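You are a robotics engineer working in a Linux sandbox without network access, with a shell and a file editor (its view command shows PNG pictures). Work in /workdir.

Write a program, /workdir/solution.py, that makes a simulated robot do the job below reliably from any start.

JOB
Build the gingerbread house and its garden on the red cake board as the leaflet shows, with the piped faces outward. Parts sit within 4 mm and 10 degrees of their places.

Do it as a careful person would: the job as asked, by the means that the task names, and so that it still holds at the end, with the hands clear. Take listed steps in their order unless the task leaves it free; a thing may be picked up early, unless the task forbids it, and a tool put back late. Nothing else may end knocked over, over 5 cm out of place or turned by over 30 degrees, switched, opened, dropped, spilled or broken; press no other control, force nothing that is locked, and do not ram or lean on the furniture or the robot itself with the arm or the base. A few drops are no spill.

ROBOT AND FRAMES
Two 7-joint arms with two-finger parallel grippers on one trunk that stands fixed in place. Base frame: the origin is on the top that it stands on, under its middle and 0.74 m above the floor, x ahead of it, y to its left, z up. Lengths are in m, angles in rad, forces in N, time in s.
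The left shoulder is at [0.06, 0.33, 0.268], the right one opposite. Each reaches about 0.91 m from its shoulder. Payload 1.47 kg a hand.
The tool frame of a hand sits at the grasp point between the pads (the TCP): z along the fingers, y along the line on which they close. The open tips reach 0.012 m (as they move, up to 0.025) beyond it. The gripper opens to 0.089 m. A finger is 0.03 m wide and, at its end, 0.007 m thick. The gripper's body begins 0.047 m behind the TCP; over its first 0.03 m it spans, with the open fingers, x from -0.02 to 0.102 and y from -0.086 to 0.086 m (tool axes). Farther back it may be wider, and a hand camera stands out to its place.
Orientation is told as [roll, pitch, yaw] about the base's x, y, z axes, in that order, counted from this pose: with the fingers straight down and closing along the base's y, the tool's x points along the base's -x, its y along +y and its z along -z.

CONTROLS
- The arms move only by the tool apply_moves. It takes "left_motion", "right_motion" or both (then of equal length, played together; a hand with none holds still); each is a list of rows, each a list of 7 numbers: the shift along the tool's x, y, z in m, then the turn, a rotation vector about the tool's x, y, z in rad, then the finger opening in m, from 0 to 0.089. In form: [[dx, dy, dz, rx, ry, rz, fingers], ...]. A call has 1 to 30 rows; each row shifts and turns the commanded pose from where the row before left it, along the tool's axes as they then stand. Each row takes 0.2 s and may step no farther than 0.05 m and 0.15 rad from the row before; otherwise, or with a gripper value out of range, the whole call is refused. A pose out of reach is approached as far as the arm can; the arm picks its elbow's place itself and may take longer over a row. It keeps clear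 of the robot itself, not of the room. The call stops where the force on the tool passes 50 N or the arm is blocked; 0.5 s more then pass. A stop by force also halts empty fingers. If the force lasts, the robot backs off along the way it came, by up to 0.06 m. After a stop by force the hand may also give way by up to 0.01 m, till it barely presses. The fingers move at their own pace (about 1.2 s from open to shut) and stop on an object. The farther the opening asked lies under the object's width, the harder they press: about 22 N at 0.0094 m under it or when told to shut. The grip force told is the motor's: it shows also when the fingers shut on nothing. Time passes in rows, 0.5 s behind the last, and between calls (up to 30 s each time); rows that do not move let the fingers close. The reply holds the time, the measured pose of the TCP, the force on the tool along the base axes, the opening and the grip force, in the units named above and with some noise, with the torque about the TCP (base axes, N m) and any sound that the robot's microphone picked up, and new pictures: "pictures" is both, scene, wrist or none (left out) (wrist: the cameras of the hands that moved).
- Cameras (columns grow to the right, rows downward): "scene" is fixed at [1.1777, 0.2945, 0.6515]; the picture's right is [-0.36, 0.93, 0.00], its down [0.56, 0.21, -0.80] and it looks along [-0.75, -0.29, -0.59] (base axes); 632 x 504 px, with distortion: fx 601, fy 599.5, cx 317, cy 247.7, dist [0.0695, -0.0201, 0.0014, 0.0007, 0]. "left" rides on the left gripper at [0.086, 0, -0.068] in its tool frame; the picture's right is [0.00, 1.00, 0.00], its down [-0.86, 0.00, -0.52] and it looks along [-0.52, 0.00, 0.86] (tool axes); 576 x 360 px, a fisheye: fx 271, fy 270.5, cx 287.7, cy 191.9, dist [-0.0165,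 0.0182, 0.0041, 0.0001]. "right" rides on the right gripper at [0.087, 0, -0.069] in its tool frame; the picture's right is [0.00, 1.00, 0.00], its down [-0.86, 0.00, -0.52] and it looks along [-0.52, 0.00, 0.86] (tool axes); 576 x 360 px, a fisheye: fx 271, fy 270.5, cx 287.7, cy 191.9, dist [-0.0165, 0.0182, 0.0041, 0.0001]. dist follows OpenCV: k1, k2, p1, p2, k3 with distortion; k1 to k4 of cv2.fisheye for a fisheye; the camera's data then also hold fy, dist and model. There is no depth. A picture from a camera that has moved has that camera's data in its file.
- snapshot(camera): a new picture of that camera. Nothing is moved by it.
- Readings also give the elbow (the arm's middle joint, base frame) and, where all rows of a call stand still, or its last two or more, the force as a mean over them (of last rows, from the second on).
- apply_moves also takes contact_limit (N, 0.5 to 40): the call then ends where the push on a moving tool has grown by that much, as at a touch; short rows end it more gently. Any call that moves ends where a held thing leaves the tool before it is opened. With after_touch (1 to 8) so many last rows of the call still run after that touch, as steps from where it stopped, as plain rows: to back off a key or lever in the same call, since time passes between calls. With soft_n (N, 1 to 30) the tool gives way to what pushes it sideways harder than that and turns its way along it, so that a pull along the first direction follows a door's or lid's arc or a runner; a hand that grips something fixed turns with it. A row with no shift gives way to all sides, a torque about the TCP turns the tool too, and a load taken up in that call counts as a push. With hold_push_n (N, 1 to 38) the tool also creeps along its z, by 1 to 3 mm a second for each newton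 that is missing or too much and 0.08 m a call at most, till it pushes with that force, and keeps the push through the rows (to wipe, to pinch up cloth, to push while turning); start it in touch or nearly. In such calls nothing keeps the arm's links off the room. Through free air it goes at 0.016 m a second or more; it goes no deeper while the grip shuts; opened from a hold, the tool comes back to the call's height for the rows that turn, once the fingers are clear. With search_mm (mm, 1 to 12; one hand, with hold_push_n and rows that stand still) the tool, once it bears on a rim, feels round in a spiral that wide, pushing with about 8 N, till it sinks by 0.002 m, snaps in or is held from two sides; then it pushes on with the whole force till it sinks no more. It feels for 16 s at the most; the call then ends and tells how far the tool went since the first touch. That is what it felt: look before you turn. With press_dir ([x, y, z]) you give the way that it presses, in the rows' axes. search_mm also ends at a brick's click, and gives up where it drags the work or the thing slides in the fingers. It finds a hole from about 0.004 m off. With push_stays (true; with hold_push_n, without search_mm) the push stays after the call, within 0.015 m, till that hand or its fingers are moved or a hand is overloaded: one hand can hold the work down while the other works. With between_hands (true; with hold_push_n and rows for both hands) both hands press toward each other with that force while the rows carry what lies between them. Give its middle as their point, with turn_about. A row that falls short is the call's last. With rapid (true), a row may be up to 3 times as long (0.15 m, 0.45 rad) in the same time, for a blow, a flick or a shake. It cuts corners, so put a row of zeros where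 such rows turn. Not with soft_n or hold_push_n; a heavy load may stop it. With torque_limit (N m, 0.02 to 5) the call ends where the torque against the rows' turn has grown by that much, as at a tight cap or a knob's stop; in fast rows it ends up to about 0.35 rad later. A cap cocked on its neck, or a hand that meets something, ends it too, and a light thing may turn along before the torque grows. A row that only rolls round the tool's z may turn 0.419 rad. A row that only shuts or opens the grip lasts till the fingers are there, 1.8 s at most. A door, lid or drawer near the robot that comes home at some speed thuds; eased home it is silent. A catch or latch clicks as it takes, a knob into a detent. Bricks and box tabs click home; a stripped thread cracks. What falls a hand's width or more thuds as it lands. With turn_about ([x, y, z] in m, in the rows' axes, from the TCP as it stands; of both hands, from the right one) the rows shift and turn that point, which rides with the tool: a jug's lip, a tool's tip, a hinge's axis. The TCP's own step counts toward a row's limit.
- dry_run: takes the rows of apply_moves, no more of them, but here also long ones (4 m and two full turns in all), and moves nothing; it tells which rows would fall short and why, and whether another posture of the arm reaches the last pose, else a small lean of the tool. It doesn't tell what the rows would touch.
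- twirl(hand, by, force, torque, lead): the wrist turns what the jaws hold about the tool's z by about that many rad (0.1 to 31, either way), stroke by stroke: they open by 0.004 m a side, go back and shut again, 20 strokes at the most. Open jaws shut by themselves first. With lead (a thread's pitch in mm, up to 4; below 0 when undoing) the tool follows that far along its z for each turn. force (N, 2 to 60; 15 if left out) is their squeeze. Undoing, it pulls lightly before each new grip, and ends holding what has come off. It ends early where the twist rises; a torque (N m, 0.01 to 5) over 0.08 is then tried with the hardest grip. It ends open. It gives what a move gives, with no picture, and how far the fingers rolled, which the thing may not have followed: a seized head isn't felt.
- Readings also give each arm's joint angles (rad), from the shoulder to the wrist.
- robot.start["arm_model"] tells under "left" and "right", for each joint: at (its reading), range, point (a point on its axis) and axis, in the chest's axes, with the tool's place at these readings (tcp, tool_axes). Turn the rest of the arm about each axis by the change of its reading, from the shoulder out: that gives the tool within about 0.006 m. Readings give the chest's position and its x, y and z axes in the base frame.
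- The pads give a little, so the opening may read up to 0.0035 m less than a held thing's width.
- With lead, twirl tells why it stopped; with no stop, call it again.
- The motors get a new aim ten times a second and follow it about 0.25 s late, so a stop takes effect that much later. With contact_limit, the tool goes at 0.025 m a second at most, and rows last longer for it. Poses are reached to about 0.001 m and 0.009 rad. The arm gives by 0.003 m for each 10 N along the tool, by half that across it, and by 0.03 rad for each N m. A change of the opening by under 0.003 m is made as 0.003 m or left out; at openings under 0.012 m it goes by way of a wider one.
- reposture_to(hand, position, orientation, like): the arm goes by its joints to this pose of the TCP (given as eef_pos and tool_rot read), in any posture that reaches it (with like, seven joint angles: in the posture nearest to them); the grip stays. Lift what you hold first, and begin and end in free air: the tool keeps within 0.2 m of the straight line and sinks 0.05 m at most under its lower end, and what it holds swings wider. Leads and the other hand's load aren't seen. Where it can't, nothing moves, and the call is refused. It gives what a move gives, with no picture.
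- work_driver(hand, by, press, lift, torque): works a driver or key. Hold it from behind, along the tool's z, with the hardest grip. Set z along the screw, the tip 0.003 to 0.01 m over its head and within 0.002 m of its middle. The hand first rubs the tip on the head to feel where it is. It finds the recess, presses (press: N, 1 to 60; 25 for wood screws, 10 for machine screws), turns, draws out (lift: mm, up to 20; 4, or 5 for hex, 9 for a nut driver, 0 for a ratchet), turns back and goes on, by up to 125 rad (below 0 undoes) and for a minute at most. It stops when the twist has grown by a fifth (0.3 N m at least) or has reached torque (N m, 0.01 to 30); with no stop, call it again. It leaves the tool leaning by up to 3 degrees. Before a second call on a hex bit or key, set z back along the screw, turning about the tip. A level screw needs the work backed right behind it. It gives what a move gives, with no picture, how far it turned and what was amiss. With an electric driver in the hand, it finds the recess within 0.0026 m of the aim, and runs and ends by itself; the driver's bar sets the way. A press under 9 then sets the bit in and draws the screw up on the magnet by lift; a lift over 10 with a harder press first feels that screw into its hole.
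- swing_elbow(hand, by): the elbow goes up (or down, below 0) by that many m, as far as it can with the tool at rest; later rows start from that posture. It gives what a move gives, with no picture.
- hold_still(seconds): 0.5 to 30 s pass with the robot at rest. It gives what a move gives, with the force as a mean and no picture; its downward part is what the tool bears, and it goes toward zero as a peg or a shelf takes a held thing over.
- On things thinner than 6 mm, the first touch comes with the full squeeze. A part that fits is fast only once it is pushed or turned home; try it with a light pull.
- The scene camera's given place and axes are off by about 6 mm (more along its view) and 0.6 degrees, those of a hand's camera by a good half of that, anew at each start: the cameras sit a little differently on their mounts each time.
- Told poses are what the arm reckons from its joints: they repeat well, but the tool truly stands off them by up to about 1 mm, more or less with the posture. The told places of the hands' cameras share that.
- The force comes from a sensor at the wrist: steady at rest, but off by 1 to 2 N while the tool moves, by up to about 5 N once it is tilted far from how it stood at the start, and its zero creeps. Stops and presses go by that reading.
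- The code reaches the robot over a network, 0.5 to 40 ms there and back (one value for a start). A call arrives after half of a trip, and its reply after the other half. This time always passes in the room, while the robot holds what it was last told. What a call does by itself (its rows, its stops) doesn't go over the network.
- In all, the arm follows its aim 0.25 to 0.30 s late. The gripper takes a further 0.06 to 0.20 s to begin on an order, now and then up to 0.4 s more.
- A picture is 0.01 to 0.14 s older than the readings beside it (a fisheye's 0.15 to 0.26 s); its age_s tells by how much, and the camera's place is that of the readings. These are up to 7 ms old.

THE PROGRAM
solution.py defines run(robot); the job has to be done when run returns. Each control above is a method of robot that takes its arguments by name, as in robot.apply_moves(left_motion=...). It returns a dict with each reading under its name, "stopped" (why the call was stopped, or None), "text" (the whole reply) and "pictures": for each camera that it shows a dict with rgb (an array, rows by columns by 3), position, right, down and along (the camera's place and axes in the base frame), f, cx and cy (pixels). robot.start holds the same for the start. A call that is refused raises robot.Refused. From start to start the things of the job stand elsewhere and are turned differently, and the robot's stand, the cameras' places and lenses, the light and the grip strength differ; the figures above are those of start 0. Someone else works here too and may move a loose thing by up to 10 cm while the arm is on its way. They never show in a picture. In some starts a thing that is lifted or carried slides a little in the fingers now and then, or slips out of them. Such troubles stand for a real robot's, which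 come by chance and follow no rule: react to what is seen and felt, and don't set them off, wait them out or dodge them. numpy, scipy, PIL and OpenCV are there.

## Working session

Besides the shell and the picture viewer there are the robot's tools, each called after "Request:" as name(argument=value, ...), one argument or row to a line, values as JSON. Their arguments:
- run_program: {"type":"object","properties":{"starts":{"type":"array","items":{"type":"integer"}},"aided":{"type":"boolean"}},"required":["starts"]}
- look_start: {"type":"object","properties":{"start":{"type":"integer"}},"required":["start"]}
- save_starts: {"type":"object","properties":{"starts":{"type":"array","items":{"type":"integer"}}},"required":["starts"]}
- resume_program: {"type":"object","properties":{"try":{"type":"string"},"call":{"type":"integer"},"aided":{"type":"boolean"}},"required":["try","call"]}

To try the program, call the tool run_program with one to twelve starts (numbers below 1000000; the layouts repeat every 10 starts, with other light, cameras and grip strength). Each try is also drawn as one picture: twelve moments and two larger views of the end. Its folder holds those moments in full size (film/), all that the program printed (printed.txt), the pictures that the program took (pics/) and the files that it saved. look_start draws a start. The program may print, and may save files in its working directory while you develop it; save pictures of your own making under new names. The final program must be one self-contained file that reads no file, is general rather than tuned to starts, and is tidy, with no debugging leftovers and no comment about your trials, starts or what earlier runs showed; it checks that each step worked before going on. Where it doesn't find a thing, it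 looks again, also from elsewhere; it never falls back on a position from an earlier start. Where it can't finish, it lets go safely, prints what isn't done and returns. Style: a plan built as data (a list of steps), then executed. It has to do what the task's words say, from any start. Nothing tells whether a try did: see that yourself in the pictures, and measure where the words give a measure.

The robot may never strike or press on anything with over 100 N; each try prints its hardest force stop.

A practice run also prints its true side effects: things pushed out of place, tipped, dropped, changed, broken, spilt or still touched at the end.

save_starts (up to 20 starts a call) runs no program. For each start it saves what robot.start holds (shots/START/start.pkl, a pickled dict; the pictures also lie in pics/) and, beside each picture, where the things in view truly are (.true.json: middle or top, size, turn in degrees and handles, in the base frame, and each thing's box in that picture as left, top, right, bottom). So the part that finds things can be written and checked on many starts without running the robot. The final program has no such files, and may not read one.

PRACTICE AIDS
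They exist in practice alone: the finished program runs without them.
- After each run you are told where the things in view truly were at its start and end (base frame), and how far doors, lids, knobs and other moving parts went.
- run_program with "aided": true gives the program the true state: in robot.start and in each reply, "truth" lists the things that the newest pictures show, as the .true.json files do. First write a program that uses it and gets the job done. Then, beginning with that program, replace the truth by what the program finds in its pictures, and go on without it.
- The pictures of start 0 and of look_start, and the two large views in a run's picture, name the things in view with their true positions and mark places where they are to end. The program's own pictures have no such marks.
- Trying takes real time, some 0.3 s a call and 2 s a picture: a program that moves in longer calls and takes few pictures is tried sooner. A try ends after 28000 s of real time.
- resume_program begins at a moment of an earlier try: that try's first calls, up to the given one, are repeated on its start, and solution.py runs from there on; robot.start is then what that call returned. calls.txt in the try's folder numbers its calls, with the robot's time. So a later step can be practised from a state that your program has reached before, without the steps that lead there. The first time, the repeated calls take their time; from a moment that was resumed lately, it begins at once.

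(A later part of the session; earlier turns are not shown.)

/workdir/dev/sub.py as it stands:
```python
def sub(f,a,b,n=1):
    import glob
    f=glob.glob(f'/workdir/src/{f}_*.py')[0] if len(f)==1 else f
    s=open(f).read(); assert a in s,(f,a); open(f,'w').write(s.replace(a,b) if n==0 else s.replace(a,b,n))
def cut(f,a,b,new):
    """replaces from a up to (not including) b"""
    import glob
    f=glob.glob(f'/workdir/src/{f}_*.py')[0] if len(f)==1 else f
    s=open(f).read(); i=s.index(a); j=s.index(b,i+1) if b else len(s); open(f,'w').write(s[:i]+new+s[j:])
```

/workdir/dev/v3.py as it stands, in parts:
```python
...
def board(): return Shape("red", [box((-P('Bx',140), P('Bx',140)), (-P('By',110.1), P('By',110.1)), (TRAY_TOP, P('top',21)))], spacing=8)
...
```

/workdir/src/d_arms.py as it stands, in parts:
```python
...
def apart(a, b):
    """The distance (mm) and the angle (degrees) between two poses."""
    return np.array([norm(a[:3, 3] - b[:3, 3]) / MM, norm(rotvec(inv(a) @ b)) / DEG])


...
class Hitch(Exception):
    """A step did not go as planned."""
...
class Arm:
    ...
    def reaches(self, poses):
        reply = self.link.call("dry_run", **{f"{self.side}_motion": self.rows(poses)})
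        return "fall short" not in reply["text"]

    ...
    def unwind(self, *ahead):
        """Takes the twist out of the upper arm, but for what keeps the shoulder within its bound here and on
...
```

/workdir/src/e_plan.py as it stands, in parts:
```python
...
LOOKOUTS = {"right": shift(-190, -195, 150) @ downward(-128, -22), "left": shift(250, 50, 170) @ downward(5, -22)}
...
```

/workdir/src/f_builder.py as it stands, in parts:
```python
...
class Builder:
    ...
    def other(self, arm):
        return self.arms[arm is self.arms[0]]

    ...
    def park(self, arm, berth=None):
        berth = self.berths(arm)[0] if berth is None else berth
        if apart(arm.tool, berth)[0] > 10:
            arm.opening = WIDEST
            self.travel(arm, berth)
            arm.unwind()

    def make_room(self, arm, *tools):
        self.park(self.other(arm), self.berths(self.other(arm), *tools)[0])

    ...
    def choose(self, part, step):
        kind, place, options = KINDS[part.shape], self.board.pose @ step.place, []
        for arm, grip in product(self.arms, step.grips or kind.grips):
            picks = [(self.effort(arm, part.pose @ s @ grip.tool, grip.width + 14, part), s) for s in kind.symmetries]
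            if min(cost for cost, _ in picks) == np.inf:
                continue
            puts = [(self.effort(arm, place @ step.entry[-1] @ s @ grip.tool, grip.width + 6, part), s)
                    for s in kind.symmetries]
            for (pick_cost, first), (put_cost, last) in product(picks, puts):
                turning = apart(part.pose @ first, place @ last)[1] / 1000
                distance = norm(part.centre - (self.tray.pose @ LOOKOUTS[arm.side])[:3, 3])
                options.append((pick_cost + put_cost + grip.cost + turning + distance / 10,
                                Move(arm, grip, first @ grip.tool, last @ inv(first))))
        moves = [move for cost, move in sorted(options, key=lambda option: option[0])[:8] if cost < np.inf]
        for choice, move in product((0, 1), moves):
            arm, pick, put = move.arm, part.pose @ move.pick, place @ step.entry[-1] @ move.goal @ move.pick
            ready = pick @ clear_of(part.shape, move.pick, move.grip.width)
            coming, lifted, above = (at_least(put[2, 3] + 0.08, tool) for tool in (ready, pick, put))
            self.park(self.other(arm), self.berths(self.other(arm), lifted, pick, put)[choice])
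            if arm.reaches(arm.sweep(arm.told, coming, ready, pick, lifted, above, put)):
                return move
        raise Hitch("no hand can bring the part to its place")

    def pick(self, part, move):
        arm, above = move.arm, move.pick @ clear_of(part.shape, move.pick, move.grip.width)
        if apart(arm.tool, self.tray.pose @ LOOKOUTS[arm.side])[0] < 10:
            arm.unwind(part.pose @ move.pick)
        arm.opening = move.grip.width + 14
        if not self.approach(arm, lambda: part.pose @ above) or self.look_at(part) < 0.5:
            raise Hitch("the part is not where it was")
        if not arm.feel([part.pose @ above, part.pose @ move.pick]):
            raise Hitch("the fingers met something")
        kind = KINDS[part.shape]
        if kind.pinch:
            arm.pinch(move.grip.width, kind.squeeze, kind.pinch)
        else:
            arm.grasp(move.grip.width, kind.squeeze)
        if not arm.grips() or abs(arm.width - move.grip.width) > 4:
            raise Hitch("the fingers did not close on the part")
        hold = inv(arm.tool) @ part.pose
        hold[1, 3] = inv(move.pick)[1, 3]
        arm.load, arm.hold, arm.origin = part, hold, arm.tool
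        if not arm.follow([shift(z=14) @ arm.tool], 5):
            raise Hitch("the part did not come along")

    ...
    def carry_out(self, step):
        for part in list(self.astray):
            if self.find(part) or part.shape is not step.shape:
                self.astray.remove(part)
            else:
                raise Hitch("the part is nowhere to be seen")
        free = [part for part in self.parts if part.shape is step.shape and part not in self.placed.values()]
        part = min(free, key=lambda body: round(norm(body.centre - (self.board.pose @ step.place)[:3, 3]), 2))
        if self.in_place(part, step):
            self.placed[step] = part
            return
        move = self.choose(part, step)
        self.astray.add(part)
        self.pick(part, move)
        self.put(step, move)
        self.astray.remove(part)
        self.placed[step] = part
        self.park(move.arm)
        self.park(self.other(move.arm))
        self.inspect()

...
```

```bash
cd /workdir/dev && cat > ed.py <<'EOF'
from sub import *
sub('f','''[choice])
            if arm.reaches(''','''[choice])
            arm.unwind(pick, put)
            if arm.reaches(''')
sub('f','''        if apart(arm.tool, self.tray.pose @ LOOKOUTS[arm.side])[0] < 10:
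            arm.unwind(part.pose @ move.pick)
''','')
sub('f','''                raise Hitch("the part is nowhere to be seen")
''','''                raise Hitch("the part is nowhere to be seen")
        self.park_both()
''')
sub('f','''        self.park(move.arm)
        self.park(self.other(move.arm))
''','''        self.park_both()
''')
sub('f','''    def make_room(self, arm, *tools):
''','''    def nearest_first(self):
        return sorted(self.arms, key=lambda arm: apart(arm.tool, self.board.pose)[0])

    def park_both(self):
        for arm in self.nearest_first():
            self.park(arm)

    def make_room(self, arm, *tools):
''')
EOF
python ed.py; grep -n "sorted(self.arms" ../src/f_builder.py
```

```text
211:        return sorted(self.arms, key=lambda arm: apart(arm.tool, self.board.pose)[0])
411:        for arm in sorted(self.arms, key=lambda arm: arm.tool[2, 3]):
```

```bash
cd /workdir/dev && cat > ed.py <<'EOF'
from sub import *
sub('f','''    def nearest_first(self):
        return sorted(self.arms, key=lambda arm: apart(arm.tool, self.board.pose)[0])

    def park_both(self):
        for arm in self.nearest_first():
''','''    def park_both(self):
        for arm in sorted(self.arms, key=lambda arm: apart(arm.tool, self.board.pose)[0]):
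''')
EOF
python ed.py && cd .. && ./build.sh && cd dev && python fake.py 7 | tail -3; cd ..; ls runs | head -3; rm -rf runs/00* runs/01* runs/02[0-5]*; du -sh runs; cat build.sh
```

```text
1532 solution.py
The house and its garden are built.
real 22 cpu 24
002_start1
003_start0
004_start0
9.2G	runs
#!/bin/bash
cd /workdir
if [ "$1" = final ]; then cat src/[a-y]_*.py > solution.py; else cat src/[a-z]_*.py > solution.py; fi
python -c "import solution" && wc -l solution.py; rm -rf __pycache__
```

Request:
run_program(
  starts=[100,101,102,103,104,105,106,107,108,109,117,116],
)

```text
start 100: the program ran to its end; ended at 859 s after 489 calls; force stops 0; side effects: none; picture: runs/033_start100/film.png
truly, at the start (base frame, m): red cake board middle [0.458, 0.094, 0.02], turned 45.0 degrees; gingerbread gable middle [0.217, 0.004, 0.058], turned 45.0 degrees; gingerbread gable middle [0.552, 0.334, 0.058], turned 45.0 degrees; gingerbread roof panel middle [0.262, -0.042, 0.043], turned 45.0 degrees; gingerbread roof panel middle [0.597, 0.288, 0.043], turned 45.0 degrees; gingerbread side panel middle [0.329, -0.067, 0.036], turned 45.0 degrees; gingerbread side panel middle [0.621, 0.22, 0.036], turned 45.0 degrees; chocolate door middle [0.187, -0.116, 0.033], turned 45.0 degrees; forked tree biscuit middle [0.258, -0.137, 0.043], turned 45.0 degrees; pointed tree biscuit middle [0.311, -0.177, 0.052], turned 45.0 degrees; gingerbread fence middle [0.378, -0.11, 0.026], turned 45.0 degrees; forked tree biscuit middle [0.693, 0.29, 0.043], turned 45.0 degrees; pointed tree biscuit middle [0.731, 0.237, 0.052], turned 45.0 degrees; gingerbread fence middle [0.663, 0.17, 0.026], turned 45.0 degrees; wafer roll middle [0.573, -0.023, 0.019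], turned -45.0 degrees; yellow fruit drop middle [0.431, -0.149, 0.021], turned 45.0 degrees
truly, at the end (base frame, m): red cake board middle [0.458, 0.094, 0.02], turned 45.0 degrees; gingerbread gable middle [0.458, 0.094, 0.07], turned 45.0 degrees; gingerbread gable middle [0.399, 0.155, 0.07], turned -136.0 degrees; gingerbread roof panel middle [0.407, 0.101, 0.098], turned -45.0 degrees; gingerbread roof panel middle [0.452, 0.147, 0.098], turned 135.0 degrees; gingerbread side panel middle [0.395, 0.091, 0.048], turned -46.0 degrees; gingerbread side panel middle [0.463, 0.157, 0.048], turned 135.0 degrees; chocolate door middle [0.464, 0.089, 0.045], turned 44.0 degrees; forked tree biscuit middle [0.357, 0.054, 0.055], turned 45.0 degrees; pointed tree biscuit middle [0.357, 0.054, 0.064], turned -45.0 degrees; gingerbread fence middle [0.453, -0.029, 0.038], turned 44.0 degrees; forked tree biscuit middle [0.5, 0.195, 0.055], turned 45.0 degrees; pointed tree biscuit middle [0.5, 0.195, 0.064], turned -45.0 degrees; gingerbread fence middle [0.581, 0.096, 0.038], turned 45.0 degrees; wafer roll middle [0.428, 0.125, 0.126], turned 45.0 degrees; yellow fruit drop middle [0.473, 0.041, 0.033], turned 44.0 degrees
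The house and its garden are built.
real 1349 cpu 108

start 101: the program ran to its end; ended at 904 s after 520 calls; force stops 0; side effects: none; picture: runs/033_start101/film.png
truly, at the start (base frame, m): red cake board middle [0.417, 0.03, 0.02], turned 44.0 degrees; gingerbread gable middle [0.175, -0.056, 0.058], turned 44.0 degrees; gingerbread gable middle [0.515, 0.268, 0.058], turned 44.0 degrees; gingerbread roof panel middle [0.219, -0.103, 0.043], turned 44.0 degrees; gingerbread roof panel middle [0.56, 0.221, 0.043], turned 44.0 degrees; gingerbread side panel middle [0.286, -0.13, 0.036], turned 44.0 degrees; gingerbread side panel middle [0.583, 0.153, 0.036], turned 44.0 degrees; chocolate door middle [0.143, -0.176, 0.033], turned 44.0 degrees; forked tree biscuit middle [0.213, -0.199, 0.043], turned 44.0 degrees; pointed tree biscuit middle [0.266, -0.239, 0.052], turned 44.0 degrees; gingerbread fence middle [0.334, -0.173, 0.026], turned 44.0 degrees; forked tree biscuit middle [0.655, 0.222, 0.043], turned 44.0 degrees; pointed tree biscuit middle [0.693, 0.168, 0.052], turned 44.0 degrees; gingerbread fence middle [0.624, 0.103, 0.026], turned 44.0 degrees; wafer roll middle [0.531, -0.09, 0.019], turned -46.0 degrees; yellow fruit drop middle [0.386, -0.213, 0.021], turned 44.0 degrees
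truly, at the end (base frame, m): red cake board middle [0.417, 0.03, 0.02], turned 44.0 degrees; gingerbread gable middle [0.417, 0.03, 0.07], turned 44.0 degrees; gingerbread gable middle [0.358, 0.091, 0.07], turned -136.0 degrees; gingerbread roof panel middle [0.365, 0.037, 0.099], turned -46.0 degrees; gingerbread roof panel middle [0.411, 0.083, 0.099], turned 134.0 degrees; gingerbread side panel middle [0.354, 0.029, 0.048], turned -46.0 degrees; gingerbread side panel middle [0.421, 0.093, 0.048], turned 134.0 degrees; chocolate door middle [0.423, 0.024, 0.045], turned 44.0 degrees; forked tree biscuit middle [0.315, -0.008, 0.055], turned 43.0 degrees; pointed tree biscuit middle [0.316, -0.007, 0.064], turned -47.0 degrees; gingerbread fence middle [0.411, -0.094, 0.038], turned 44.0 degrees; forked tree biscuit middle [0.46, 0.13, 0.055], turned 43.0 degrees; pointed tree biscuit middle [0.461, 0.13, 0.064], turned -47.0 degrees; gingerbread fence middle [0.541, 0.03, 0.038], turned 44.0 degrees; wafer roll middle [0.388, 0.06, 0.126], turned 44.0 degrees; yellow fruit drop middle [0.431, -0.024, 0.033], turned 44.0 degrees
The house and its garden are built.
real 1442 cpu 110

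start 102: the program ran to its end; ended at 956 s after 559 calls; force stops 0; side effects: none; picture: runs/033_start102/film.png
truly, at the start (base frame, m): red cake board middle [0.414, 0.028, 0.02], turned 47.0 degrees; gingerbread gable middle [0.177, -0.073, 0.058], turned 47.0 degrees; gingerbread gable middle [0.498, 0.271, 0.058], turned 47.0 degrees; gingerbread roof panel middle [0.225, -0.117, 0.043], turned 47.0 degrees; gingerbread roof panel middle [0.545, 0.227, 0.043], turned 47.0 degrees; gingerbread side panel middle [0.293, -0.139, 0.036], turned 47.0 degrees; gingerbread side panel middle [0.572, 0.161, 0.036], turned 47.0 degrees; chocolate door middle [0.154, -0.194, 0.033], turned 47.0 degrees; forked tree biscuit middle [0.225, -0.213, 0.043], turned 47.0 degrees; pointed tree biscuit middle [0.279, -0.25, 0.052], turned 47.0 degrees; gingerbread fence middle [0.344, -0.18, 0.026], turned 47.0 degrees; forked tree biscuit middle [0.64, 0.234, 0.043], turned 47.0 degrees; pointed tree biscuit middle [0.681, 0.182, 0.052], turned 47.0 degrees; gingerbread fence middle [0.617, 0.113, 0.026], turned 47.0 degrees; wafer roll middle [0.535, -0.085, 0.019], turned -43.0 degrees; yellow fruit drop middle [0.398, -0.217, 0.021], turned 47.0 degrees
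truly, at the end (base frame, m): red cake board middle [0.414, 0.028, 0.02], turned 47.0 degrees; gingerbread gable middle [0.415, 0.027, 0.07], turned 47.0 degrees; gingerbread gable middle [0.352, 0.086, 0.07], turned -133.0 degrees; gingerbread roof panel middle [0.365, 0.03, 0.099], turned -43.0 degrees; gingerbread roof panel middle [0.406, 0.08, 0.099], turned 137.0 degrees; gingerbread side panel middle [0.352, 0.022, 0.048], turned -43.0 degrees; gingerbread side panel middle [0.416, 0.09, 0.048], turned 137.0 degrees; chocolate door middle [0.42, 0.022, 0.045], turned 48.0 degrees; forked tree biscuit middle [0.315, -0.016, 0.055], turned 47.0 degrees; pointed tree biscuit middle [0.316, -0.016, 0.064], turned -43.0 degrees; gingerbread fence middle [0.415, -0.096, 0.038], turned 47.0 degrees; forked tree biscuit middle [0.452, 0.129, 0.055], turned 47.0 degrees; pointed tree biscuit middle [0.452, 0.13, 0.064], turned -43.0 degrees; gingerbread fence middle [0.538, 0.035, 0.038], turned 47.0 degrees; wafer roll middle [0.384, 0.057, 0.126], turned -133.0 degrees; yellow fruit drop middle [0.432, -0.024, 0.033], turned 43.0 degrees
@ 112 put
right side panel: the hand was held up on its way
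The house and its garden are built.
real 1504 cpu 112

start 103: the program ran to its end; ended at 898 s after 497 calls; force stops 0; side effects: none; picture: runs/033_start103/film.png
truly, at the start (base frame, m): red cake board middle [0.42, 0.032, 0.02], turned 44.0 degrees; gingerbread gable middle [0.179, -0.057, 0.058], turned 44.0 degrees; gingerbread gable middle [0.515, 0.271, 0.058], turned 44.0 degrees; gingerbread roof panel middle [0.224, -0.103, 0.043], turned 44.0 degrees; gingerbread roof panel middle [0.561, 0.225, 0.043], turned 44.0 degrees; gingerbread side panel middle [0.291, -0.129, 0.036], turned 44.0 degrees; gingerbread side panel middle [0.584, 0.157, 0.036], turned 44.0 degrees; chocolate door middle [0.149, -0.177, 0.033], turned 44.0 degrees; forked tree biscuit middle [0.219, -0.199, 0.043], turned 44.0 degrees; pointed tree biscuit middle [0.272, -0.238, 0.052], turned 44.0 degrees; gingerbread fence middle [0.34, -0.172, 0.026], turned 44.0 degrees; forked tree biscuit middle [0.656, 0.227, 0.043], turned 44.0 degrees; pointed tree biscuit middle [0.694, 0.173, 0.052], turned 44.0 degrees; gingerbread fence middle [0.626, 0.107, 0.026], turned 44.0 degrees; wafer roll middle [0.535, -0.086, 0.019], turned -46.0 degrees; yellow fruit drop middle [0.392, -0.212, 0.021], turned 44.0 degrees
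truly, at the end (base frame, m): red cake board middle [0.42, 0.032, 0.02], turned 44.0 degrees; gingerbread gable middle [0.421, 0.032, 0.07], turned 44.0 degrees; gingerbread gable middle [0.361, 0.092, 0.07], turned -135.0 degrees; gingerbread roof panel middle [0.368, 0.039, 0.099], turned -45.0 degrees; gingerbread roof panel middle [0.414, 0.085, 0.099], turned 135.0 degrees; gingerbread side panel middle [0.358, 0.03, 0.048], turned -46.0 degrees; gingerbread side panel middle [0.424, 0.094, 0.048], turned 134.0 degrees; chocolate door middle [0.426, 0.026, 0.045], turned 44.0 degrees; forked tree biscuit middle [0.319, -0.007, 0.055], turned 45.0 degrees; pointed tree biscuit middle [0.32, -0.007, 0.064], turned -45.0 degrees; gingerbread fence middle [0.416, -0.091, 0.038], turned 44.0 degrees; forked tree biscuit middle [0.462, 0.132, 0.055], turned 44.0 degrees; pointed tree biscuit middle [0.463, 0.132, 0.064], turned -46.0 degrees; gingerbread fence middle [0.544, 0.034, 0.038], turned 44.0 degrees; wafer roll middle [0.391, 0.062, 0.126], turned -136.0 degrees; yellow fruit drop middle [0.434, -0.022, 0.033], turned 44.0 degrees
The house and its garden are built.
real 1398 cpu 109

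start 104: the program ran to its end; ended at 917 s after 528 calls; force stops 0; side effects: none; picture: runs/033_start104/film.png
truly, at the start (base frame, m): red cake board middle [0.462, 0.085, 0.02], turned 45.0 degrees; gingerbread gable middle [0.222, -0.007, 0.058], turned 45.0 degrees; gingerbread gable middle [0.553, 0.326, 0.058], turned 45.0 degrees; gingerbread roof panel middle [0.268, -0.053, 0.043], turned 45.0 degrees; gingerbread roof panel middle [0.599, 0.28, 0.043], turned 45.0 degrees; gingerbread side panel middle [0.335, -0.077, 0.036], turned 45.0 degrees; gingerbread side panel middle [0.624, 0.213, 0.036], turned 45.0 degrees; chocolate door middle [0.193, -0.127, 0.033], turned 45.0 degrees; forked tree biscuit middle [0.264, -0.148, 0.043], turned 45.0 degrees; pointed tree biscuit middle [0.317, -0.187, 0.052], turned 45.0 degrees; gingerbread fence middle [0.384, -0.12, 0.026], turned 45.0 degrees; forked tree biscuit middle [0.695, 0.284, 0.043], turned 45.0 degrees; pointed tree biscuit middle [0.734, 0.231, 0.052], turned 45.0 degrees; gingerbread fence middle [0.667, 0.164, 0.026], turned 45.0 degrees; wafer roll middle [0.579, -0.031, 0.019], turned -45.0 degrees; yellow fruit drop middle [0.437, -0.159, 0.021], turned 45.0 degrees
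truly, at the end (base frame, m): red cake board middle [0.462, 0.085, 0.02], turned 45.0 degrees; gingerbread gable middle [0.463, 0.085, 0.07], turned 45.0 degrees; gingerbread gable middle [0.401, 0.145, 0.07], turned -135.0 degrees; gingerbread roof panel middle [0.41, 0.092, 0.099], turned -44.0 degrees; gingerbread roof panel middle [0.455, 0.138, 0.099], turned 136.0 degrees; gingerbread side panel middle [0.399, 0.082, 0.048], turned -44.0 degrees; gingerbread side panel middle [0.465, 0.148, 0.048], turned 135.0 degrees; chocolate door middle [0.468, 0.079, 0.045], turned 45.0 degrees; forked tree biscuit middle [0.361, 0.045, 0.055], turned 45.0 degrees; pointed tree biscuit middle [0.362, 0.045, 0.064], turned -45.0 degrees; gingerbread fence middle [0.459, -0.039, 0.038], turned 45.0 degrees; forked tree biscuit middle [0.502, 0.186, 0.055], turned 45.0 degrees; pointed tree biscuit middle [0.502, 0.185, 0.064], turned -45.0 degrees; gingerbread fence middle [0.585, 0.089, 0.038], turned 45.0 degrees; wafer roll middle [0.433, 0.115, 0.126], turned -134.0 degrees; yellow fruit drop middle [0.477, 0.032, 0.033], turned 45.0 degrees
The house and its garden are built.
real 1387 cpu 107

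start 105: the program ran to its end; ended at 640 s after 388 calls; force stops 0; side effects: none; picture: runs/033_start105/film.png
truly, at the start (base frame, m): red cake board middle [0.444, 0.07, 0.02], turned 43.0 degrees; gingerbread gable middle [0.201, -0.014, 0.058], turned 43.0 degrees; gingerbread gable middle [0.544, 0.307, 0.058], turned 43.0 degrees; gingerbread roof panel middle [0.245, -0.061, 0.043], turned 43.0 degrees; gingerbread roof panel middle [0.588, 0.26, 0.043], turned 43.0 degrees; gingerbread side panel middle [0.311, -0.088, 0.036], turned 43.0 degrees; gingerbread side panel middle [0.611, 0.192, 0.036], turned 43.0 degrees; chocolate door middle [0.168, -0.133, 0.033], turned 43.0 degrees; forked tree biscuit middle [0.238, -0.157, 0.043], turned 43.0 degrees; pointed tree biscuit middle [0.29, -0.197, 0.052], turned 43.0 degrees; gingerbread fence middle [0.359, -0.132, 0.026], turned 43.0 degrees; forked tree biscuit middle [0.684, 0.26, 0.043], turned 43.0 degrees; pointed tree biscuit middle [0.721, 0.206, 0.052], turned 43.0 degrees; gingerbread fence middle [0.651, 0.141, 0.026], turned 43.0 degrees; wafer roll middle [0.557, -0.05, 0.019], turned -47.0 degrees; yellow fruit drop middle [0.411, -0.173, 0.021], turned 43.0 degrees
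truly, at the end (base frame, m): red cake board middle [0.444, 0.07, 0.02], turned 43.0 degrees; gingerbread gable middle [0.444, 0.07, 0.07], turned 44.0 degrees; gingerbread gable middle [0.387, 0.132, 0.07], turned -137.0 degrees; gingerbread roof panel middle [0.245, -0.062, 0.043], turned 43.0 degrees; gingerbread roof panel middle [0.439, 0.122, 0.098], turned 133.0 degrees; gingerbread side panel middle [0.382, 0.068, 0.048], turned -47.0 degrees; gingerbread side panel middle [0.449, 0.132, 0.048], turned 134.0 degrees; chocolate door middle [0.45, 0.063, 0.045], turned 42.0 degrees; forked tree biscuit middle [0.238, -0.157, 0.043], turned 43.0 degrees; pointed tree biscuit middle [0.29, -0.197, 0.052], turned 43.0 degrees; gingerbread fence middle [0.359, -0.132, 0.026], turned 43.0 degrees; forked tree biscuit middle [0.684, 0.26, 0.043], turned 43.0 degrees; pointed tree biscuit middle [0.721, 0.206, 0.052], turned 43.0 degrees; gingerbread fence middle [0.651, 0.141, 0.026], turned 43.0 degrees; wafer roll middle [0.557, -0.051, 0.019], turned 133.0 degrees; yellow fruit drop middle [0.411, -0.173, 0.021], turned 43.0 degrees
@ 189 pick
left roof panel: the part did not come along
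@ 249 pick
left roof panel: the fingers did not close on the part
@ 293 pick
left roof panel: the fingers did not close on the part
@ 336 pick
left roof panel: the fingers did not close on the part
@ 379 pick
left roof panel: the fingers did not close on the part
Not done: left roof panel, wafer roll on the ridge, left forked tree, right forked tree, left pointed tree, right pointed tree, left fence, right fence, back left drop, back right drop, front left drop, front right drop
real 915 cpu 55

start 106: the program ran to its end; ended at 916 s after 517 calls; force stops 0; side effects: none; picture: runs/033_start106/film.png
truly, at the start (base frame, m): red cake board middle [0.451, 0.049, 0.02], turned 45.0 degrees; gingerbread gable middle [0.211, -0.044, 0.058], turned 45.0 degrees; gingerbread gable middle [0.541, 0.291, 0.058], turned 45.0 degrees; gingerbread roof panel middle [0.258, -0.09, 0.043], turned 45.0 degrees; gingerbread roof panel middle [0.587, 0.245, 0.043], turned 45.0 degrees; gingerbread side panel middle [0.325, -0.114, 0.036], turned 45.0 degrees; gingerbread side panel middle [0.613, 0.178, 0.036], turned 45.0 degrees; chocolate door middle [0.184, -0.165, 0.033], turned 45.0 degrees; forked tree biscuit middle [0.255, -0.185, 0.043], turned 45.0 degrees; pointed tree biscuit middle [0.308, -0.224, 0.052], turned 45.0 degrees; gingerbread fence middle [0.375, -0.156, 0.026], turned 45.0 degrees; forked tree biscuit middle [0.683, 0.249, 0.043], turned 45.0 degrees; pointed tree biscuit middle [0.722, 0.197, 0.052], turned 45.0 degrees; gingerbread fence middle [0.655, 0.129, 0.026], turned 45.0 degrees; wafer roll middle [0.569, -0.066, 0.019], turned -45.0 degrees; yellow fruit drop middle [0.428, -0.195, 0.021], turned 45.0 degrees
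truly, at the end (base frame, m): red cake board middle [0.451, 0.049, 0.02], turned 45.0 degrees; gingerbread gable middle [0.452, 0.049, 0.07], turned 45.0 degrees; gingerbread gable middle [0.391, 0.109, 0.07], turned -134.0 degrees; gingerbread roof panel middle [0.399, 0.056, 0.098], turned -44.0 degrees; gingerbread roof panel middle [0.443, 0.102, 0.098], turned 136.0 degrees; gingerbread side panel middle [0.389, 0.046, 0.048], turned -45.0 degrees; gingerbread side panel middle [0.454, 0.112, 0.048], turned 135.0 degrees; chocolate door middle [0.457, 0.044, 0.045], turned 46.0 degrees; forked tree biscuit middle [0.351, 0.008, 0.055], turned 45.0 degrees; pointed tree biscuit middle [0.351, 0.007, 0.064], turned -44.0 degrees; gingerbread fence middle [0.448, -0.075, 0.038], turned 45.0 degrees; forked tree biscuit middle [0.49, 0.151, 0.055], turned 45.0 degrees; pointed tree biscuit middle [0.49, 0.151, 0.064], turned -44.0 degrees; gingerbread fence middle [0.575, 0.054, 0.038], turned 46.0 degrees; wafer roll middle [0.422, 0.078, 0.126], turned -135.0 degrees; yellow fruit drop middle [0.467, -0.004, 0.033], turned 45.0 degrees
The house and its garden are built.
real 1481 cpu 109

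start 107: the program ran to its end; ended at 928 s after 506 calls; force stops 0; side effects: none; picture: runs/033_start107/film.png
truly, at the start (base frame, m): red cake board middle [0.391, 0.023, 0.02], turned 43.0 degrees; gingerbread gable middle [0.148, -0.06, 0.058], turned 43.0 degrees; gingerbread gable middle [0.491, 0.26, 0.058], turned 43.0 degrees; gingerbread roof panel middle [0.192, -0.108, 0.043], turned 43.0 degrees; gingerbread roof panel middle [0.536, 0.213, 0.043], turned 43.0 degrees; gingerbread side panel middle [0.259, -0.135, 0.036], turned 43.0 degrees; gingerbread side panel middle [0.558, 0.145, 0.036], turned 43.0 degrees; chocolate door middle [0.115, -0.179, 0.033], turned 43.0 degrees; forked tree biscuit middle [0.185, -0.203, 0.043], turned 43.0 degrees; pointed tree biscuit middle [0.237, -0.244, 0.052], turned 43.0 degrees; gingerbread fence middle [0.307, -0.179, 0.026], turned 43.0 degrees; forked tree biscuit middle [0.631, 0.213, 0.043], turned 43.0 degrees; pointed tree biscuit middle [0.668, 0.159, 0.052], turned 43.0 degrees; gingerbread fence middle [0.599, 0.094, 0.026], turned 43.0 degrees; wafer roll middle [0.504, -0.097, 0.019], turned -47.0 degrees; yellow fruit drop middle [0.358, -0.22, 0.021], turned 43.0 degrees
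truly, at the end (base frame, m): red cake board middle [0.391, 0.023, 0.02], turned 43.0 degrees; gingerbread gable middle [0.392, 0.023, 0.07], turned 43.0 degrees; gingerbread gable middle [0.333, 0.085, 0.07], turned -137.0 degrees; gingerbread roof panel middle [0.34, 0.032, 0.098], turned -47.0 degrees; gingerbread roof panel middle [0.386, 0.076, 0.099], turned 133.0 degrees; gingerbread side panel middle [0.329, 0.023, 0.048], turned -47.0 degrees; gingerbread side panel middle [0.396, 0.086, 0.048], turned 133.0 degrees; chocolate door middle [0.396, 0.017, 0.045], turned 44.0 degrees; forked tree biscuit middle [0.29, -0.013, 0.055], turned 43.0 degrees; pointed tree biscuit middle [0.29, -0.014, 0.064], turned -47.0 degrees; gingerbread fence middle [0.384, -0.101, 0.038], turned 43.0 degrees; forked tree biscuit middle [0.436, 0.122, 0.055], turned 43.0 degrees; pointed tree biscuit middle [0.436, 0.122, 0.064], turned -47.0 degrees; gingerbread fence middle [0.516, 0.023, 0.038], turned 43.0 degrees; wafer roll middle [0.362, 0.055, 0.126], turned 43.0 degrees; yellow fruit drop middle [0.405, -0.03, 0.033], turned 43.0 degrees
The house and its garden are built.
real 1445 cpu 111

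start 108: the program ran to its end; ended at 912 s after 521 calls; force stops 0; side effects: none; picture: runs/033_start108/film.png
truly, at the start (base frame, m): red cake board middle [0.437, 0.067, 0.02], turned 46.0 degrees; gingerbread gable middle [0.199, -0.031, 0.058], turned 46.0 degrees; gingerbread gable middle [0.523, 0.309, 0.058], turned 46.0 degrees; gingerbread roof panel middle [0.246, -0.076, 0.043], turned 46.0 degrees; gingerbread roof panel middle [0.57, 0.264, 0.043], turned 46.0 degrees; gingerbread side panel middle [0.314, -0.099, 0.036], turned 46.0 degrees; gingerbread side panel middle [0.597, 0.198, 0.036], turned 46.0 degrees; chocolate door middle [0.174, -0.152, 0.033], turned 46.0 degrees; forked tree biscuit middle [0.245, -0.172, 0.043], turned 46.0 degrees; pointed tree biscuit middle [0.299, -0.209, 0.052], turned 46.0 degrees; gingerbread fence middle [0.365, -0.14, 0.026], turned 46.0 degrees; forked tree biscuit middle [0.666, 0.27, 0.043], turned 46.0 degrees; pointed tree biscuit middle [0.706, 0.218, 0.052], turned 46.0 degrees; gingerbread fence middle [0.64, 0.149, 0.026], turned 46.0 degrees; wafer roll middle [0.557, -0.047, 0.019], turned -44.0 degrees; yellow fruit drop middle [0.419, -0.178, 0.021], turned 46.0 degrees
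truly, at the end (base frame, m): red cake board middle [0.438, 0.067, 0.02], turned 46.0 degrees; gingerbread gable middle [0.438, 0.067, 0.07], turned 46.0 degrees; gingerbread gable middle [0.377, 0.126, 0.07], turned -133.0 degrees; gingerbread roof panel middle [0.384, 0.074, 0.099], turned -44.0 degrees; gingerbread roof panel middle [0.43, 0.119, 0.099], turned 136.0 degrees; gingerbread side panel middle [0.375, 0.063, 0.048], turned -44.0 degrees; gingerbread side panel middle [0.441, 0.129, 0.048], turned 136.0 degrees; chocolate door middle [0.444, 0.061, 0.045], turned 46.0 degrees; forked tree biscuit middle [0.338, 0.024, 0.055], turned 46.0 degrees; pointed tree biscuit middle [0.338, 0.023, 0.064], turned -44.0 degrees; gingerbread fence middle [0.437, -0.057, 0.038], turned 46.0 degrees; forked tree biscuit middle [0.476, 0.169, 0.055], turned 47.0 degrees; pointed tree biscuit middle [0.477, 0.169, 0.064], turned 137.0 degrees; gingerbread fence middle [0.561, 0.073, 0.038], turned 46.0 degrees; wafer roll middle [0.407, 0.096, 0.126], turned 46.0 degrees; yellow fruit drop middle [0.454, 0.014, 0.033], turned 46.0 degrees
The house and its garden are built.
real 1450 cpu 111

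start 109: the program ran to its end; ended at 880 s after 500 calls; force stops 0; side effects: none; picture: runs/033_start109/film.png
truly, at the start (base frame, m): red cake board middle [0.426, 0.045, 0.02], turned 45.0 degrees; gingerbread gable middle [0.185, -0.045, 0.058], turned 45.0 degrees; gingerbread gable middle [0.52, 0.285, 0.058], turned 45.0 degrees; gingerbread roof panel middle [0.23, -0.091, 0.043], turned 45.0 degrees; gingerbread roof panel middle [0.565, 0.238, 0.043], turned 45.0 degrees; gingerbread side panel middle [0.297, -0.117, 0.036], turned 45.0 degrees; gingerbread side panel middle [0.589, 0.171, 0.036], turned 45.0 degrees; chocolate door middle [0.156, -0.165, 0.033], turned 45.0 degrees; forked tree biscuit middle [0.226, -0.187, 0.043], turned 45.0 degrees; pointed tree biscuit middle [0.279, -0.226, 0.052], turned 45.0 degrees; gingerbread fence middle [0.346, -0.16, 0.026], turned 45.0 degrees; forked tree biscuit middle [0.661, 0.241, 0.043], turned 45.0 degrees; pointed tree biscuit middle [0.699, 0.188, 0.052], turned 45.0 degrees; gingerbread fence middle [0.631, 0.121, 0.026], turned 45.0 degrees; wafer roll middle [0.542, -0.073, 0.019], turned -45.0 degrees; yellow fruit drop middle [0.399, -0.199, 0.021], turned 45.0 degrees
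truly, at the end (base frame, m): red cake board middle [0.426, 0.045, 0.02], turned 45.0 degrees; gingerbread gable middle [0.425, 0.045, 0.07], turned 45.0 degrees; gingerbread gable middle [0.366, 0.105, 0.07], turned -135.0 degrees; gingerbread roof panel middle [0.373, 0.052, 0.099], turned -45.0 degrees; gingerbread roof panel middle [0.419, 0.098, 0.098], turned 135.0 degrees; gingerbread side panel middle [0.363, 0.041, 0.048], turned -45.0 degrees; gingerbread side panel middle [0.429, 0.108, 0.048], turned 135.0 degrees; chocolate door middle [0.432, 0.039, 0.045], turned 45.0 degrees; forked tree biscuit middle [0.325, 0.006, 0.055], turned 45.0 degrees; pointed tree biscuit middle [0.325, 0.006, 0.064], turned -45.0 degrees; gingerbread fence middle [0.422, -0.079, 0.038], turned 45.0 degrees; forked tree biscuit middle [0.467, 0.145, 0.055], turned 44.0 degrees; pointed tree biscuit middle [0.468, 0.146, 0.064], turned 134.0 degrees; gingerbread fence middle [0.55, 0.047, 0.038], turned 45.0 degrees; wafer roll middle [0.396, 0.075, 0.126], turned 45.0 degrees; yellow fruit drop middle [0.44, -0.009, 0.033], turned 45.0 degrees
The house and its garden are built.
real 1394 cpu 108

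start 117: the program ran to its end; ended at 911 s after 534 calls; force stops 0; side effects: none; picture: runs/033_start117/film.png
truly, at the start (base frame, m): red cake board middle [0.391, 0.023, 0.02], turned 43.0 degrees; gingerbread gable middle [0.148, -0.06, 0.058], turned 43.0 degrees; gingerbread gable middle [0.491, 0.26, 0.058], turned 43.0 degrees; gingerbread roof panel middle [0.192, -0.108, 0.043], turned 43.0 degrees; gingerbread roof panel middle [0.536, 0.213, 0.043], turned 43.0 degrees; gingerbread side panel middle [0.259, -0.135, 0.036], turned 43.0 degrees; gingerbread side panel middle [0.558, 0.145, 0.036], turned 43.0 degrees; chocolate door middle [0.115, -0.179, 0.033], turned 43.0 degrees; forked tree biscuit middle [0.185, -0.203, 0.043], turned 43.0 degrees; pointed tree biscuit middle [0.237, -0.244, 0.052], turned 43.0 degrees; gingerbread fence middle [0.307, -0.179, 0.026], turned 43.0 degrees; forked tree biscuit middle [0.631, 0.213, 0.043], turned 43.0 degrees; pointed tree biscuit middle [0.668, 0.159, 0.052], turned 43.0 degrees; gingerbread fence middle [0.599, 0.094, 0.026], turned 43.0 degrees; wafer roll middle [0.504, -0.097, 0.019], turned -47.0 degrees; yellow fruit drop middle [0.358, -0.22, 0.021], turned 43.0 degrees
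truly, at the end (base frame, m): red cake board middle [0.392, 0.023, 0.02], turned 43.0 degrees; gingerbread gable middle [0.392, 0.023, 0.07], turned 43.0 degrees; gingerbread gable middle [0.333, 0.086, 0.07], turned -137.0 degrees; gingerbread roof panel middle [0.34, 0.032, 0.098], turned -47.0 degrees; gingerbread roof panel middle [0.386, 0.077, 0.099], turned 133.0 degrees; gingerbread side panel middle [0.329, 0.022, 0.048], turned -47.0 degrees; gingerbread side panel middle [0.396, 0.086, 0.048], turned 133.0 degrees; chocolate door middle [0.397, 0.017, 0.045], turned 43.0 degrees; forked tree biscuit middle [0.289, -0.014, 0.055], turned 43.0 degrees; pointed tree biscuit middle [0.289, -0.014, 0.064], turned -47.0 degrees; gingerbread fence middle [0.384, -0.1, 0.038], turned 43.0 degrees; forked tree biscuit middle [0.436, 0.122, 0.055], turned 43.0 degrees; pointed tree biscuit middle [0.435, 0.122, 0.064], turned -47.0 degrees; gingerbread fence middle [0.515, 0.022, 0.038], turned 43.0 degrees; wafer roll middle [0.363, 0.054, 0.126], turned -137.0 degrees; yellow fruit drop middle [0.405, -0.031, 0.033], turned 43.0 degrees
The house and its garden are built.
real 1481 cpu 112

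start 116: the program ran to its end; ended at 911 s after 532 calls; force stops 0; side effects: none; picture: runs/033_start116/film.png
truly, at the start (base frame, m): red cake board middle [0.451, 0.049, 0.02], turned 45.0 degrees; gingerbread gable middle [0.211, -0.044, 0.058], turned 45.0 degrees; gingerbread gable middle [0.541, 0.291, 0.058], turned 45.0 degrees; gingerbread roof panel middle [0.258, -0.09, 0.043], turned 45.0 degrees; gingerbread roof panel middle [0.587, 0.245, 0.043], turned 45.0 degrees; gingerbread side panel middle [0.325, -0.114, 0.036], turned 45.0 degrees; gingerbread side panel middle [0.613, 0.178, 0.036], turned 45.0 degrees; chocolate door middle [0.184, -0.165, 0.033], turned 45.0 degrees; forked tree biscuit middle [0.255, -0.185, 0.043], turned 45.0 degrees; pointed tree biscuit middle [0.308, -0.224, 0.052], turned 45.0 degrees; gingerbread fence middle [0.375, -0.156, 0.026], turned 45.0 degrees; forked tree biscuit middle [0.683, 0.249, 0.043], turned 45.0 degrees; pointed tree biscuit middle [0.722, 0.197, 0.052], turned 45.0 degrees; gingerbread fence middle [0.655, 0.129, 0.026], turned 45.0 degrees; wafer roll middle [0.569, -0.066, 0.019], turned -45.0 degrees; yellow fruit drop middle [0.428, -0.195, 0.021], turned 45.0 degrees
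truly, at the end (base frame, m): red cake board middle [0.451, 0.049, 0.02], turned 45.0 degrees; gingerbread gable middle [0.451, 0.05, 0.07], turned 45.0 degrees; gingerbread gable middle [0.39, 0.109, 0.07], turned -134.0 degrees; gingerbread roof panel middle [0.399, 0.056, 0.099], turned -44.0 degrees; gingerbread roof panel middle [0.443, 0.103, 0.099], turned 136.0 degrees; gingerbread side panel middle [0.388, 0.046, 0.048], turned -44.0 degrees; gingerbread side panel middle [0.454, 0.112, 0.048], turned 136.0 degrees; chocolate door middle [0.457, 0.044, 0.045], turned 46.0 degrees; forked tree biscuit middle [0.35, 0.008, 0.055], turned 45.0 degrees; pointed tree biscuit middle [0.35, 0.008, 0.064], turned -44.0 degrees; gingerbread fence middle [0.449, -0.074, 0.038], turned 45.0 degrees; forked tree biscuit middle [0.491, 0.15, 0.055], turned 46.0 degrees; pointed tree biscuit middle [0.491, 0.15, 0.064], turned 135.0 degrees; gingerbread fence middle [0.575, 0.054, 0.038], turned 45.0 degrees; wafer roll middle [0.421, 0.08, 0.126], turned -134.0 degrees; yellow fruit drop middle [0.467, -0.004, 0.033], turned 45.0 degrees
The house and its garden are built.
real 1392 cpu 108
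```

```bash
cd /workdir && grep -c leant runs/033*/log.txt | grep -v ':0'; Q=1 W=220 ./lr 033_start105 180 252
```

```text
180 l 1 [-234.7 39.6 86.1] q [0.8 0.1 0.3 2.3 -0.1 0.7 1.9] F [-0.2 -0.2 0.3] w 5.5 24.0 
181 l 3 [-234.9 39.1 100.3] q [0.8 0.1 0.3 2.3 -0. 0.7 1.9] F [-0.1 -0.4 1.2] w 2.1 0.0 stopped in row 3 (left hand): the held thing left the tool; the commanded pose is now the measured one 
182 l 1 [-235. 39.1 100.4] q [0.8 0.1 0.3 2.3 -0. 0.7 1.9] F [-0.2 -0.2 1.] w 2.1 0.1 
183 l 1 [-235. 39.1 100.4] q [0.8 0.1 0.3 2.3 -0. 0.7 1.9] F [0.1 -0.2 0.8] w 2.1 0.1 
184 l 1 [-235. 39.1 100.4] q [0.8 0.1 0.3 2.3 -0. 0.7 1.9] F [-0.1 -0.3 0.7] w 2.1 0.1 
185 l 1 [-235. 39.1 100.4] q [0.8 0.1 0.3 2.3 -0. 0.7 1.9] F [-0.1 -0.1 0.5] w 2.1 0.1 
186 l 1 [-235. 39.1 100.4] q [0.8 0.1 0.3 2.3 -0. 0.7 1.9] F [-0.1 -0.2 0.7] w 2.1 0.1 
187 l 1 [-235. 39.1 100.4] q [0.8 0.1 0.3 2.3 -0. 0.7 1.9] F [-0.1 -0.3 0.7] w 2.1 0.0 
188 l 1 [-235. 39.1 100.4] q [0.8 0.1 0.3 2.3 -0. 0.7 1.9] F [-0.1 -0.2 0.7] w 2.1 0.0 
189 l 1 [-235. 39.1 100.4] q [0.8 0.1 0.3 2.3 -0. 0.7 1.9] F [-0.1 -0.1 0.7] w 2.1 0.1 
189 HITCH in pick the part did not come along
190 l 1 [-235. 39.1 100.4] q [0.8 0.1 0.3 2.3 -0. 0.7 1.9] F [-0.1 -0.3 0.7] w 2.1 0.1 
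191 l 1 [-235. 39.1 100.4] q [0.8 0.1 0.3 2.3 -0. 0.7 1.9] F [-0.2 -0.2 0.6] w 2.1 0.1 
192 l 1 [-235. 39.1 100.4] q [0.8 0.1 0.3 2.3 -0. 0.7 1.9] F [0. -0.1 0.7] w 2.1 0.0 
193 l 1 [-235. 39.1 100.4] q [0.8 0.1 0.3 2.3 -0. 0.7 1.9] F [-0.1 -0.1 0.7] w 2.1 0.0 
194 l 1 [-235. 39.1 100.4] q [0.8 0.1 0.3 2.3 -0. 0.7 1.9] F [0. -0.1 0.6] w 2.1 0.1 
195 l 1 [-235. 39.1 100.4] q [0.8 0.1 0.3 2.3 -0. 0.7 1.9] F [-0.1 -0.1 1.1] w 2.1 0.1 
196 l 1 [-235. 39.1 100.4] q [0.8 0.1 0.3 2.3 -0. 0.7 1.9] F [-0.1 -0.2 0.9] w 2.1 0.1 
197 l 1 [-235. 39.1 100.4] q [0.8 0.1 0.3 2.3 -0. 0.7 1.9] F [-0.1 -0.1 0.6] w 2.1 0.0 
198 l 1 [-235. 39.1 100.5] q [0.8 0.1 0.3 2.3 -0. 0.7 1.9] F [-0.1 -0.3 0.4] w 2.1 0.1 
199 l 1 [-235. 39.1 100.4] q [0.8 0.1 0.3 2.3 -0. 0.7 1.9] F [0. -0.1 0.9] w 2.1 0.0 
200 l 1 [-235. 39.1 100.4] q [0.8 0.1 0.3 2.3 -0. 0.7 1.9] F [-0.1 -0.2 0.7] w 2.1 0.1 
201 l 1 [-235. 39.1 100.4] q [0.8 0.1 0.3 2.3 -0. 0.7 1.9] F [0. -0.3 0.8] w 2.1 0.0 
202 l 1 [-235. 39.1 100.4] q [0.8 0.1 0.3 2.3 -0. 0.7 1.9] F [0. -0.3 0.7] w 2.1 0.2 
203 l 1 [-235. 39.1 100.4] q [0.8 0.1 0.3 2.3 -0. 0.7 1.9] F [0. -0.1 0.9] w 2.1 0.1 
204 l 1 [-235. 39.1 100.4] q [0.8 0.1 0.3 2.3 -0. 0.7 1.9] F [-0.1 -0.1 0.8] w 2.1 0.1 
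205 l 1 [-235. 39.1 100.4] q [0.8 0.1 0.3 2.3 -0. 0.7 1.9] F [-0.1 -0.1 0.8] w 2.1 0.0 
206 l 1 [-234.9 39. 100.7] q [0.8 0.1 0.3 2.3 -0. 0.7 1.9] F [0. -0.1 0.9] w 9.9 0.1 
207 l 1 [-235. 39.1 100.6] q [0.8 0.1 0.3 2.3 -0. 0.7 1.9] F [-0.3 -0.2 0.9] w 9.9 0.1 
208 l 7 [-235.3 38.7 141.4] q [0.8 0. 0.3 2.3 -0. 0.8 1.9] F [0.1 -0.5 0.5] w 9.9 0.1 
209 l 16 [251.2 50.5 170.] q [0.1 0.5 -0.1 1.5 0.3 1.4 0.7] F [-0.4 -0.4 1.1] w 88.8 0.0 
210 repos l 0 [251. 50.2 170.2] q [0.1 0.5 -0.2 1.5 0.4 1.4 0.7] F [-0.3 -0.3 0.5] w 88.8 0.1 
211 r 1 [-189.7 -193.5 149.7] q [0.5 -0.1 -0.3 2.5 0.5 0.8 1.3] F [-0.2 1.1 0.3] w 88.8 0.0 
212 r 1 [-189.7 -193.5 149.7] q [0.5 -0.1 -0.3 2.5 0.5 0.8 1.3] F [-0.5 1. 0.3] w 88.8 0.0 
213 r 7 [-199.1 -204.8 187.] q [0.4 -0.2 -0.3 2.4 0.4 1. 1.4] F [-0.2 1.3 0.3] w 88.8 0.0 
214 r 3 [-189.3 -193.6 149.8] q [0.5 -0.1 -0.3 2.5 0.5 0.8 1.3] F [-0.7 1.1 0.3] w 88.8 0.0 
215 repos r 0 [-189. -193.9 149.7] q [0.5 -0.1 -0.3 2.5 0.5 0.8 1.3] F [-0.4 1. 0.1] w 88.8 0.0 
215 STEP left roof panel
216 locate 0.1 s 0.5795677799607073 [-235.4 38.3 27.2 -2.5 -0.1 -1.4]
217 l 17 [-235.8 40.6 144.8] q [0.7 -0. 0.4 2.3 0. 0.8 -0.] F [-0.1 -0.3 0.7] w 88.8 0.1 
218 locate 0.2 s 0.5639810426540285 [-235. 40.3 26.9 -1.1 -0.1 0.1]
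218 FOUND roof panel [-235. 40.3 26.9 -1.1 -0.1 0.1]
219 l 17 [251.4 51.1 169.7] q [0.1 0.5 -0.2 1.6 0.4 1.4 0.7] F [-0.1 -0.1 0.6] w 88.8 0.0 
220 repos l 0 [251.1 51.1 169.6] q [0.2 0.5 -0.3 1.6 0.4 1.4 0.6] F [-0.3 -0.4 0.6] w 88.8 0.0 
221 repos l 0 [251.1 51.1 169.5] q [0.2 0.5 -0.3 1.6 0.4 1.4 0.6] F [-0.3 -0.4 0.5] w 88.8 0.0 
222 move left [0. 0. 76.7 180. 0. 0.] [0. 0. 0. 0. 0. 0.]
223 l 16 [-235.7 42.5 155.3] q [0.9 -0. 0.2 2.3 -0. 0.8 1.9] F [-0.2 -0.5 0.1] w 20.5 0.1 
225 l 5 c3 [-235.4 42.4 131.8] q [0.9 0. 0.2 2.3 -0. 0.8 1.9] F [-0.1 -0.4 0.3] w 20.5 0.1 
226 fit [0.7 -0.9 0.3 -0.3 -0.1 0.2] | white:0.80/41,0.94/492,0.96/618 roof :0.64/124,0.65/325,0.42/102
227 l 7 c3 [-235.1 40.9 104.1] q [0.9 0.1 0.2 2.4 -0. 0.7 1.9] F [-0.1 -0.4 0.4] w 20.5 0.1 
228 l 1 [-235.1 40.9 104.1] q [0.9 0.1 0.2 2.4 -0. 0.7 1.9] F [-0.2 -0.4 0.4] w 3.2 0.0 
229 l 1 [-235.1 40.9 104.2] q [0.9 0.1 0.2 2.4 -0. 0.7 1.9] F [-0.1 -0.4 0.3] w 3.2 0.2 
230 l 1 [-235.1 40.9 104.1] q [0.9 0.1 0.2 2.4 -0. 0.7 1.9] F [-0.1 -0.3 0.4] w 19.1 0.0 
231 l 1 [-235.1 40.9 104.1] q [0.9 0.1 0.2 2.4 -0. 0.7 1.9] F [-0.2 -0.5 0.4] w 2.3 0.1 
232 l 1 [-235.1 40.9 104.1] q [0.9 0.1 0.2 2.4 -0. 0.7 1.9] F [-0.2 -0.5 0.4] w 2.3 0.1 
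233 l 1 [-235.1 40.9 104.] q [0.9 0.1 0.2 2.4 -0. 0.7 1.9] F [-0.1 -0.5 0.4] w 19.1 0.0 
234 l 1 [-235.1 40.9 104.] q [0.9 0.1 0.2 2.4 -0. 0.7 1.9] F [-0.2 -0.5 0.4] w 2.8 0.1 
235 l 1 [-235.1 40.9 104.] q [0.9 0.1 0.2 2.4 -0. 0.7 1.9] F [-0.1 -0.6 0.3] w 2.8 0.0 
236 l 1 [-235.1 40.9 104.] q [0.9 0.1 0.2 2.4 -0. 0.7 1.9] F [-0.3 -0.6 0.4] w 18.9 0.0 
237 l 1 [-235.1 40.9 103.9] q [0.9 0.1 0.2 2.4 -0. 0.7 1.9] F [-0.3 -0.6 0.4] w 1.6 0.1 
238 l 1 [-235.1 40.9 103.9] q [0.9 0.1 0.2 2.4 -0. 0.7 1.9] F [-0.1 -0.4 0.5] w 1.6 0.1 
239 l 1 [-235.1 40.9 103.9] q [0.9 0.1 0.2 2.4 -0. 0.7 1.9] F [-0.2 -0.6 0.5] w 18.4 0.1 
240 l 1 [-235.1 40.9 103.8] q [0.9 0.1 0.2 2.4 -0. 0.7 1.9] F [-0.1 -0.4 0.5] w 2.8 0.2 
241 l 1 [-235.1 40.9 103.8] q [0.9 0.1 0.2 2.4 -0. 0.7 1.9] F [-0.1 -0.6 0.4] w 2.8 0.0 
242 l 1 [-235.1 40.9 103.8] q [0.9 0.1 0.2 2.4 -0. 0.7 1.9] F [-0.1 -0.6 0.4] w 2.8 0.1 
243 l 1 [-235.1 40.9 103.8] q [0.9 0.1 0.2 2.4 -0. 0.7 1.9] F [-0.2 -0.5 0.3] w 2.8 0.2 
244 l 1 [-235.1 40.9 103.8] q [0.9 0.1 0.2 2.4 -0. 0.7 1.9] F [-0.2 -0.5 0.4] w 2.8 0.1 
245 l 1 [-235.1 40.9 103.8] q [0.9 0.1 0.2 2.4 -0. 0.7 1.9] F [-0.3 -0.4 0.4] w 2.8 0.0 
246 l 1 [-235.1 40.9 103.8] q [0.9 0.1 0.2 2.4 -0. 0.7 1.9] F [-0.1 -0.5 0.3] w 2.8 0.1 
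247 l 1 [-235.1 40.9 103.8] q [0.9 0.1 0.2 2.4 -0. 0.7 1.9] F [-0.2 -0.5 0.3] w 2.8 0.2 
248 l 1 [-235.1 40.9 103.8] q [0.9 0.1 0.2 2.4 -0. 0.7 1.9] F [-0.1 -0.6 0.4] w 2.8 0.1 
249 l 1 [-235.1 40.9 103.9] q [0.9 0.1 0.2 2.4 -0. 0.7 1.9] F [-0.2 -0.5 0.4] w 2.8 0.1 
249 HITCH in pick the fingers did not close on the part
250 l 1 [-235.1 40.9 103.8] q [0.9 0.1 0.2 2.4 -0. 0.7 1.9] F [-0.1 -0.6 0.3] w 10.8 0.1 
251 l 1 [-235.1 40.9 103.8] q [0.9 0.1 0.2 2.4 -0. 0.7 1.9] F [-0.1 -0.3 0.4] w 10.8 0.1 
252 l 7 [-235.1 41.7 144.1] q [0.9 -0. 0.2 2.3 -0. 0.8 1.9] F [-0.1 -0.2 0.4] w 10.8 0.1 
```

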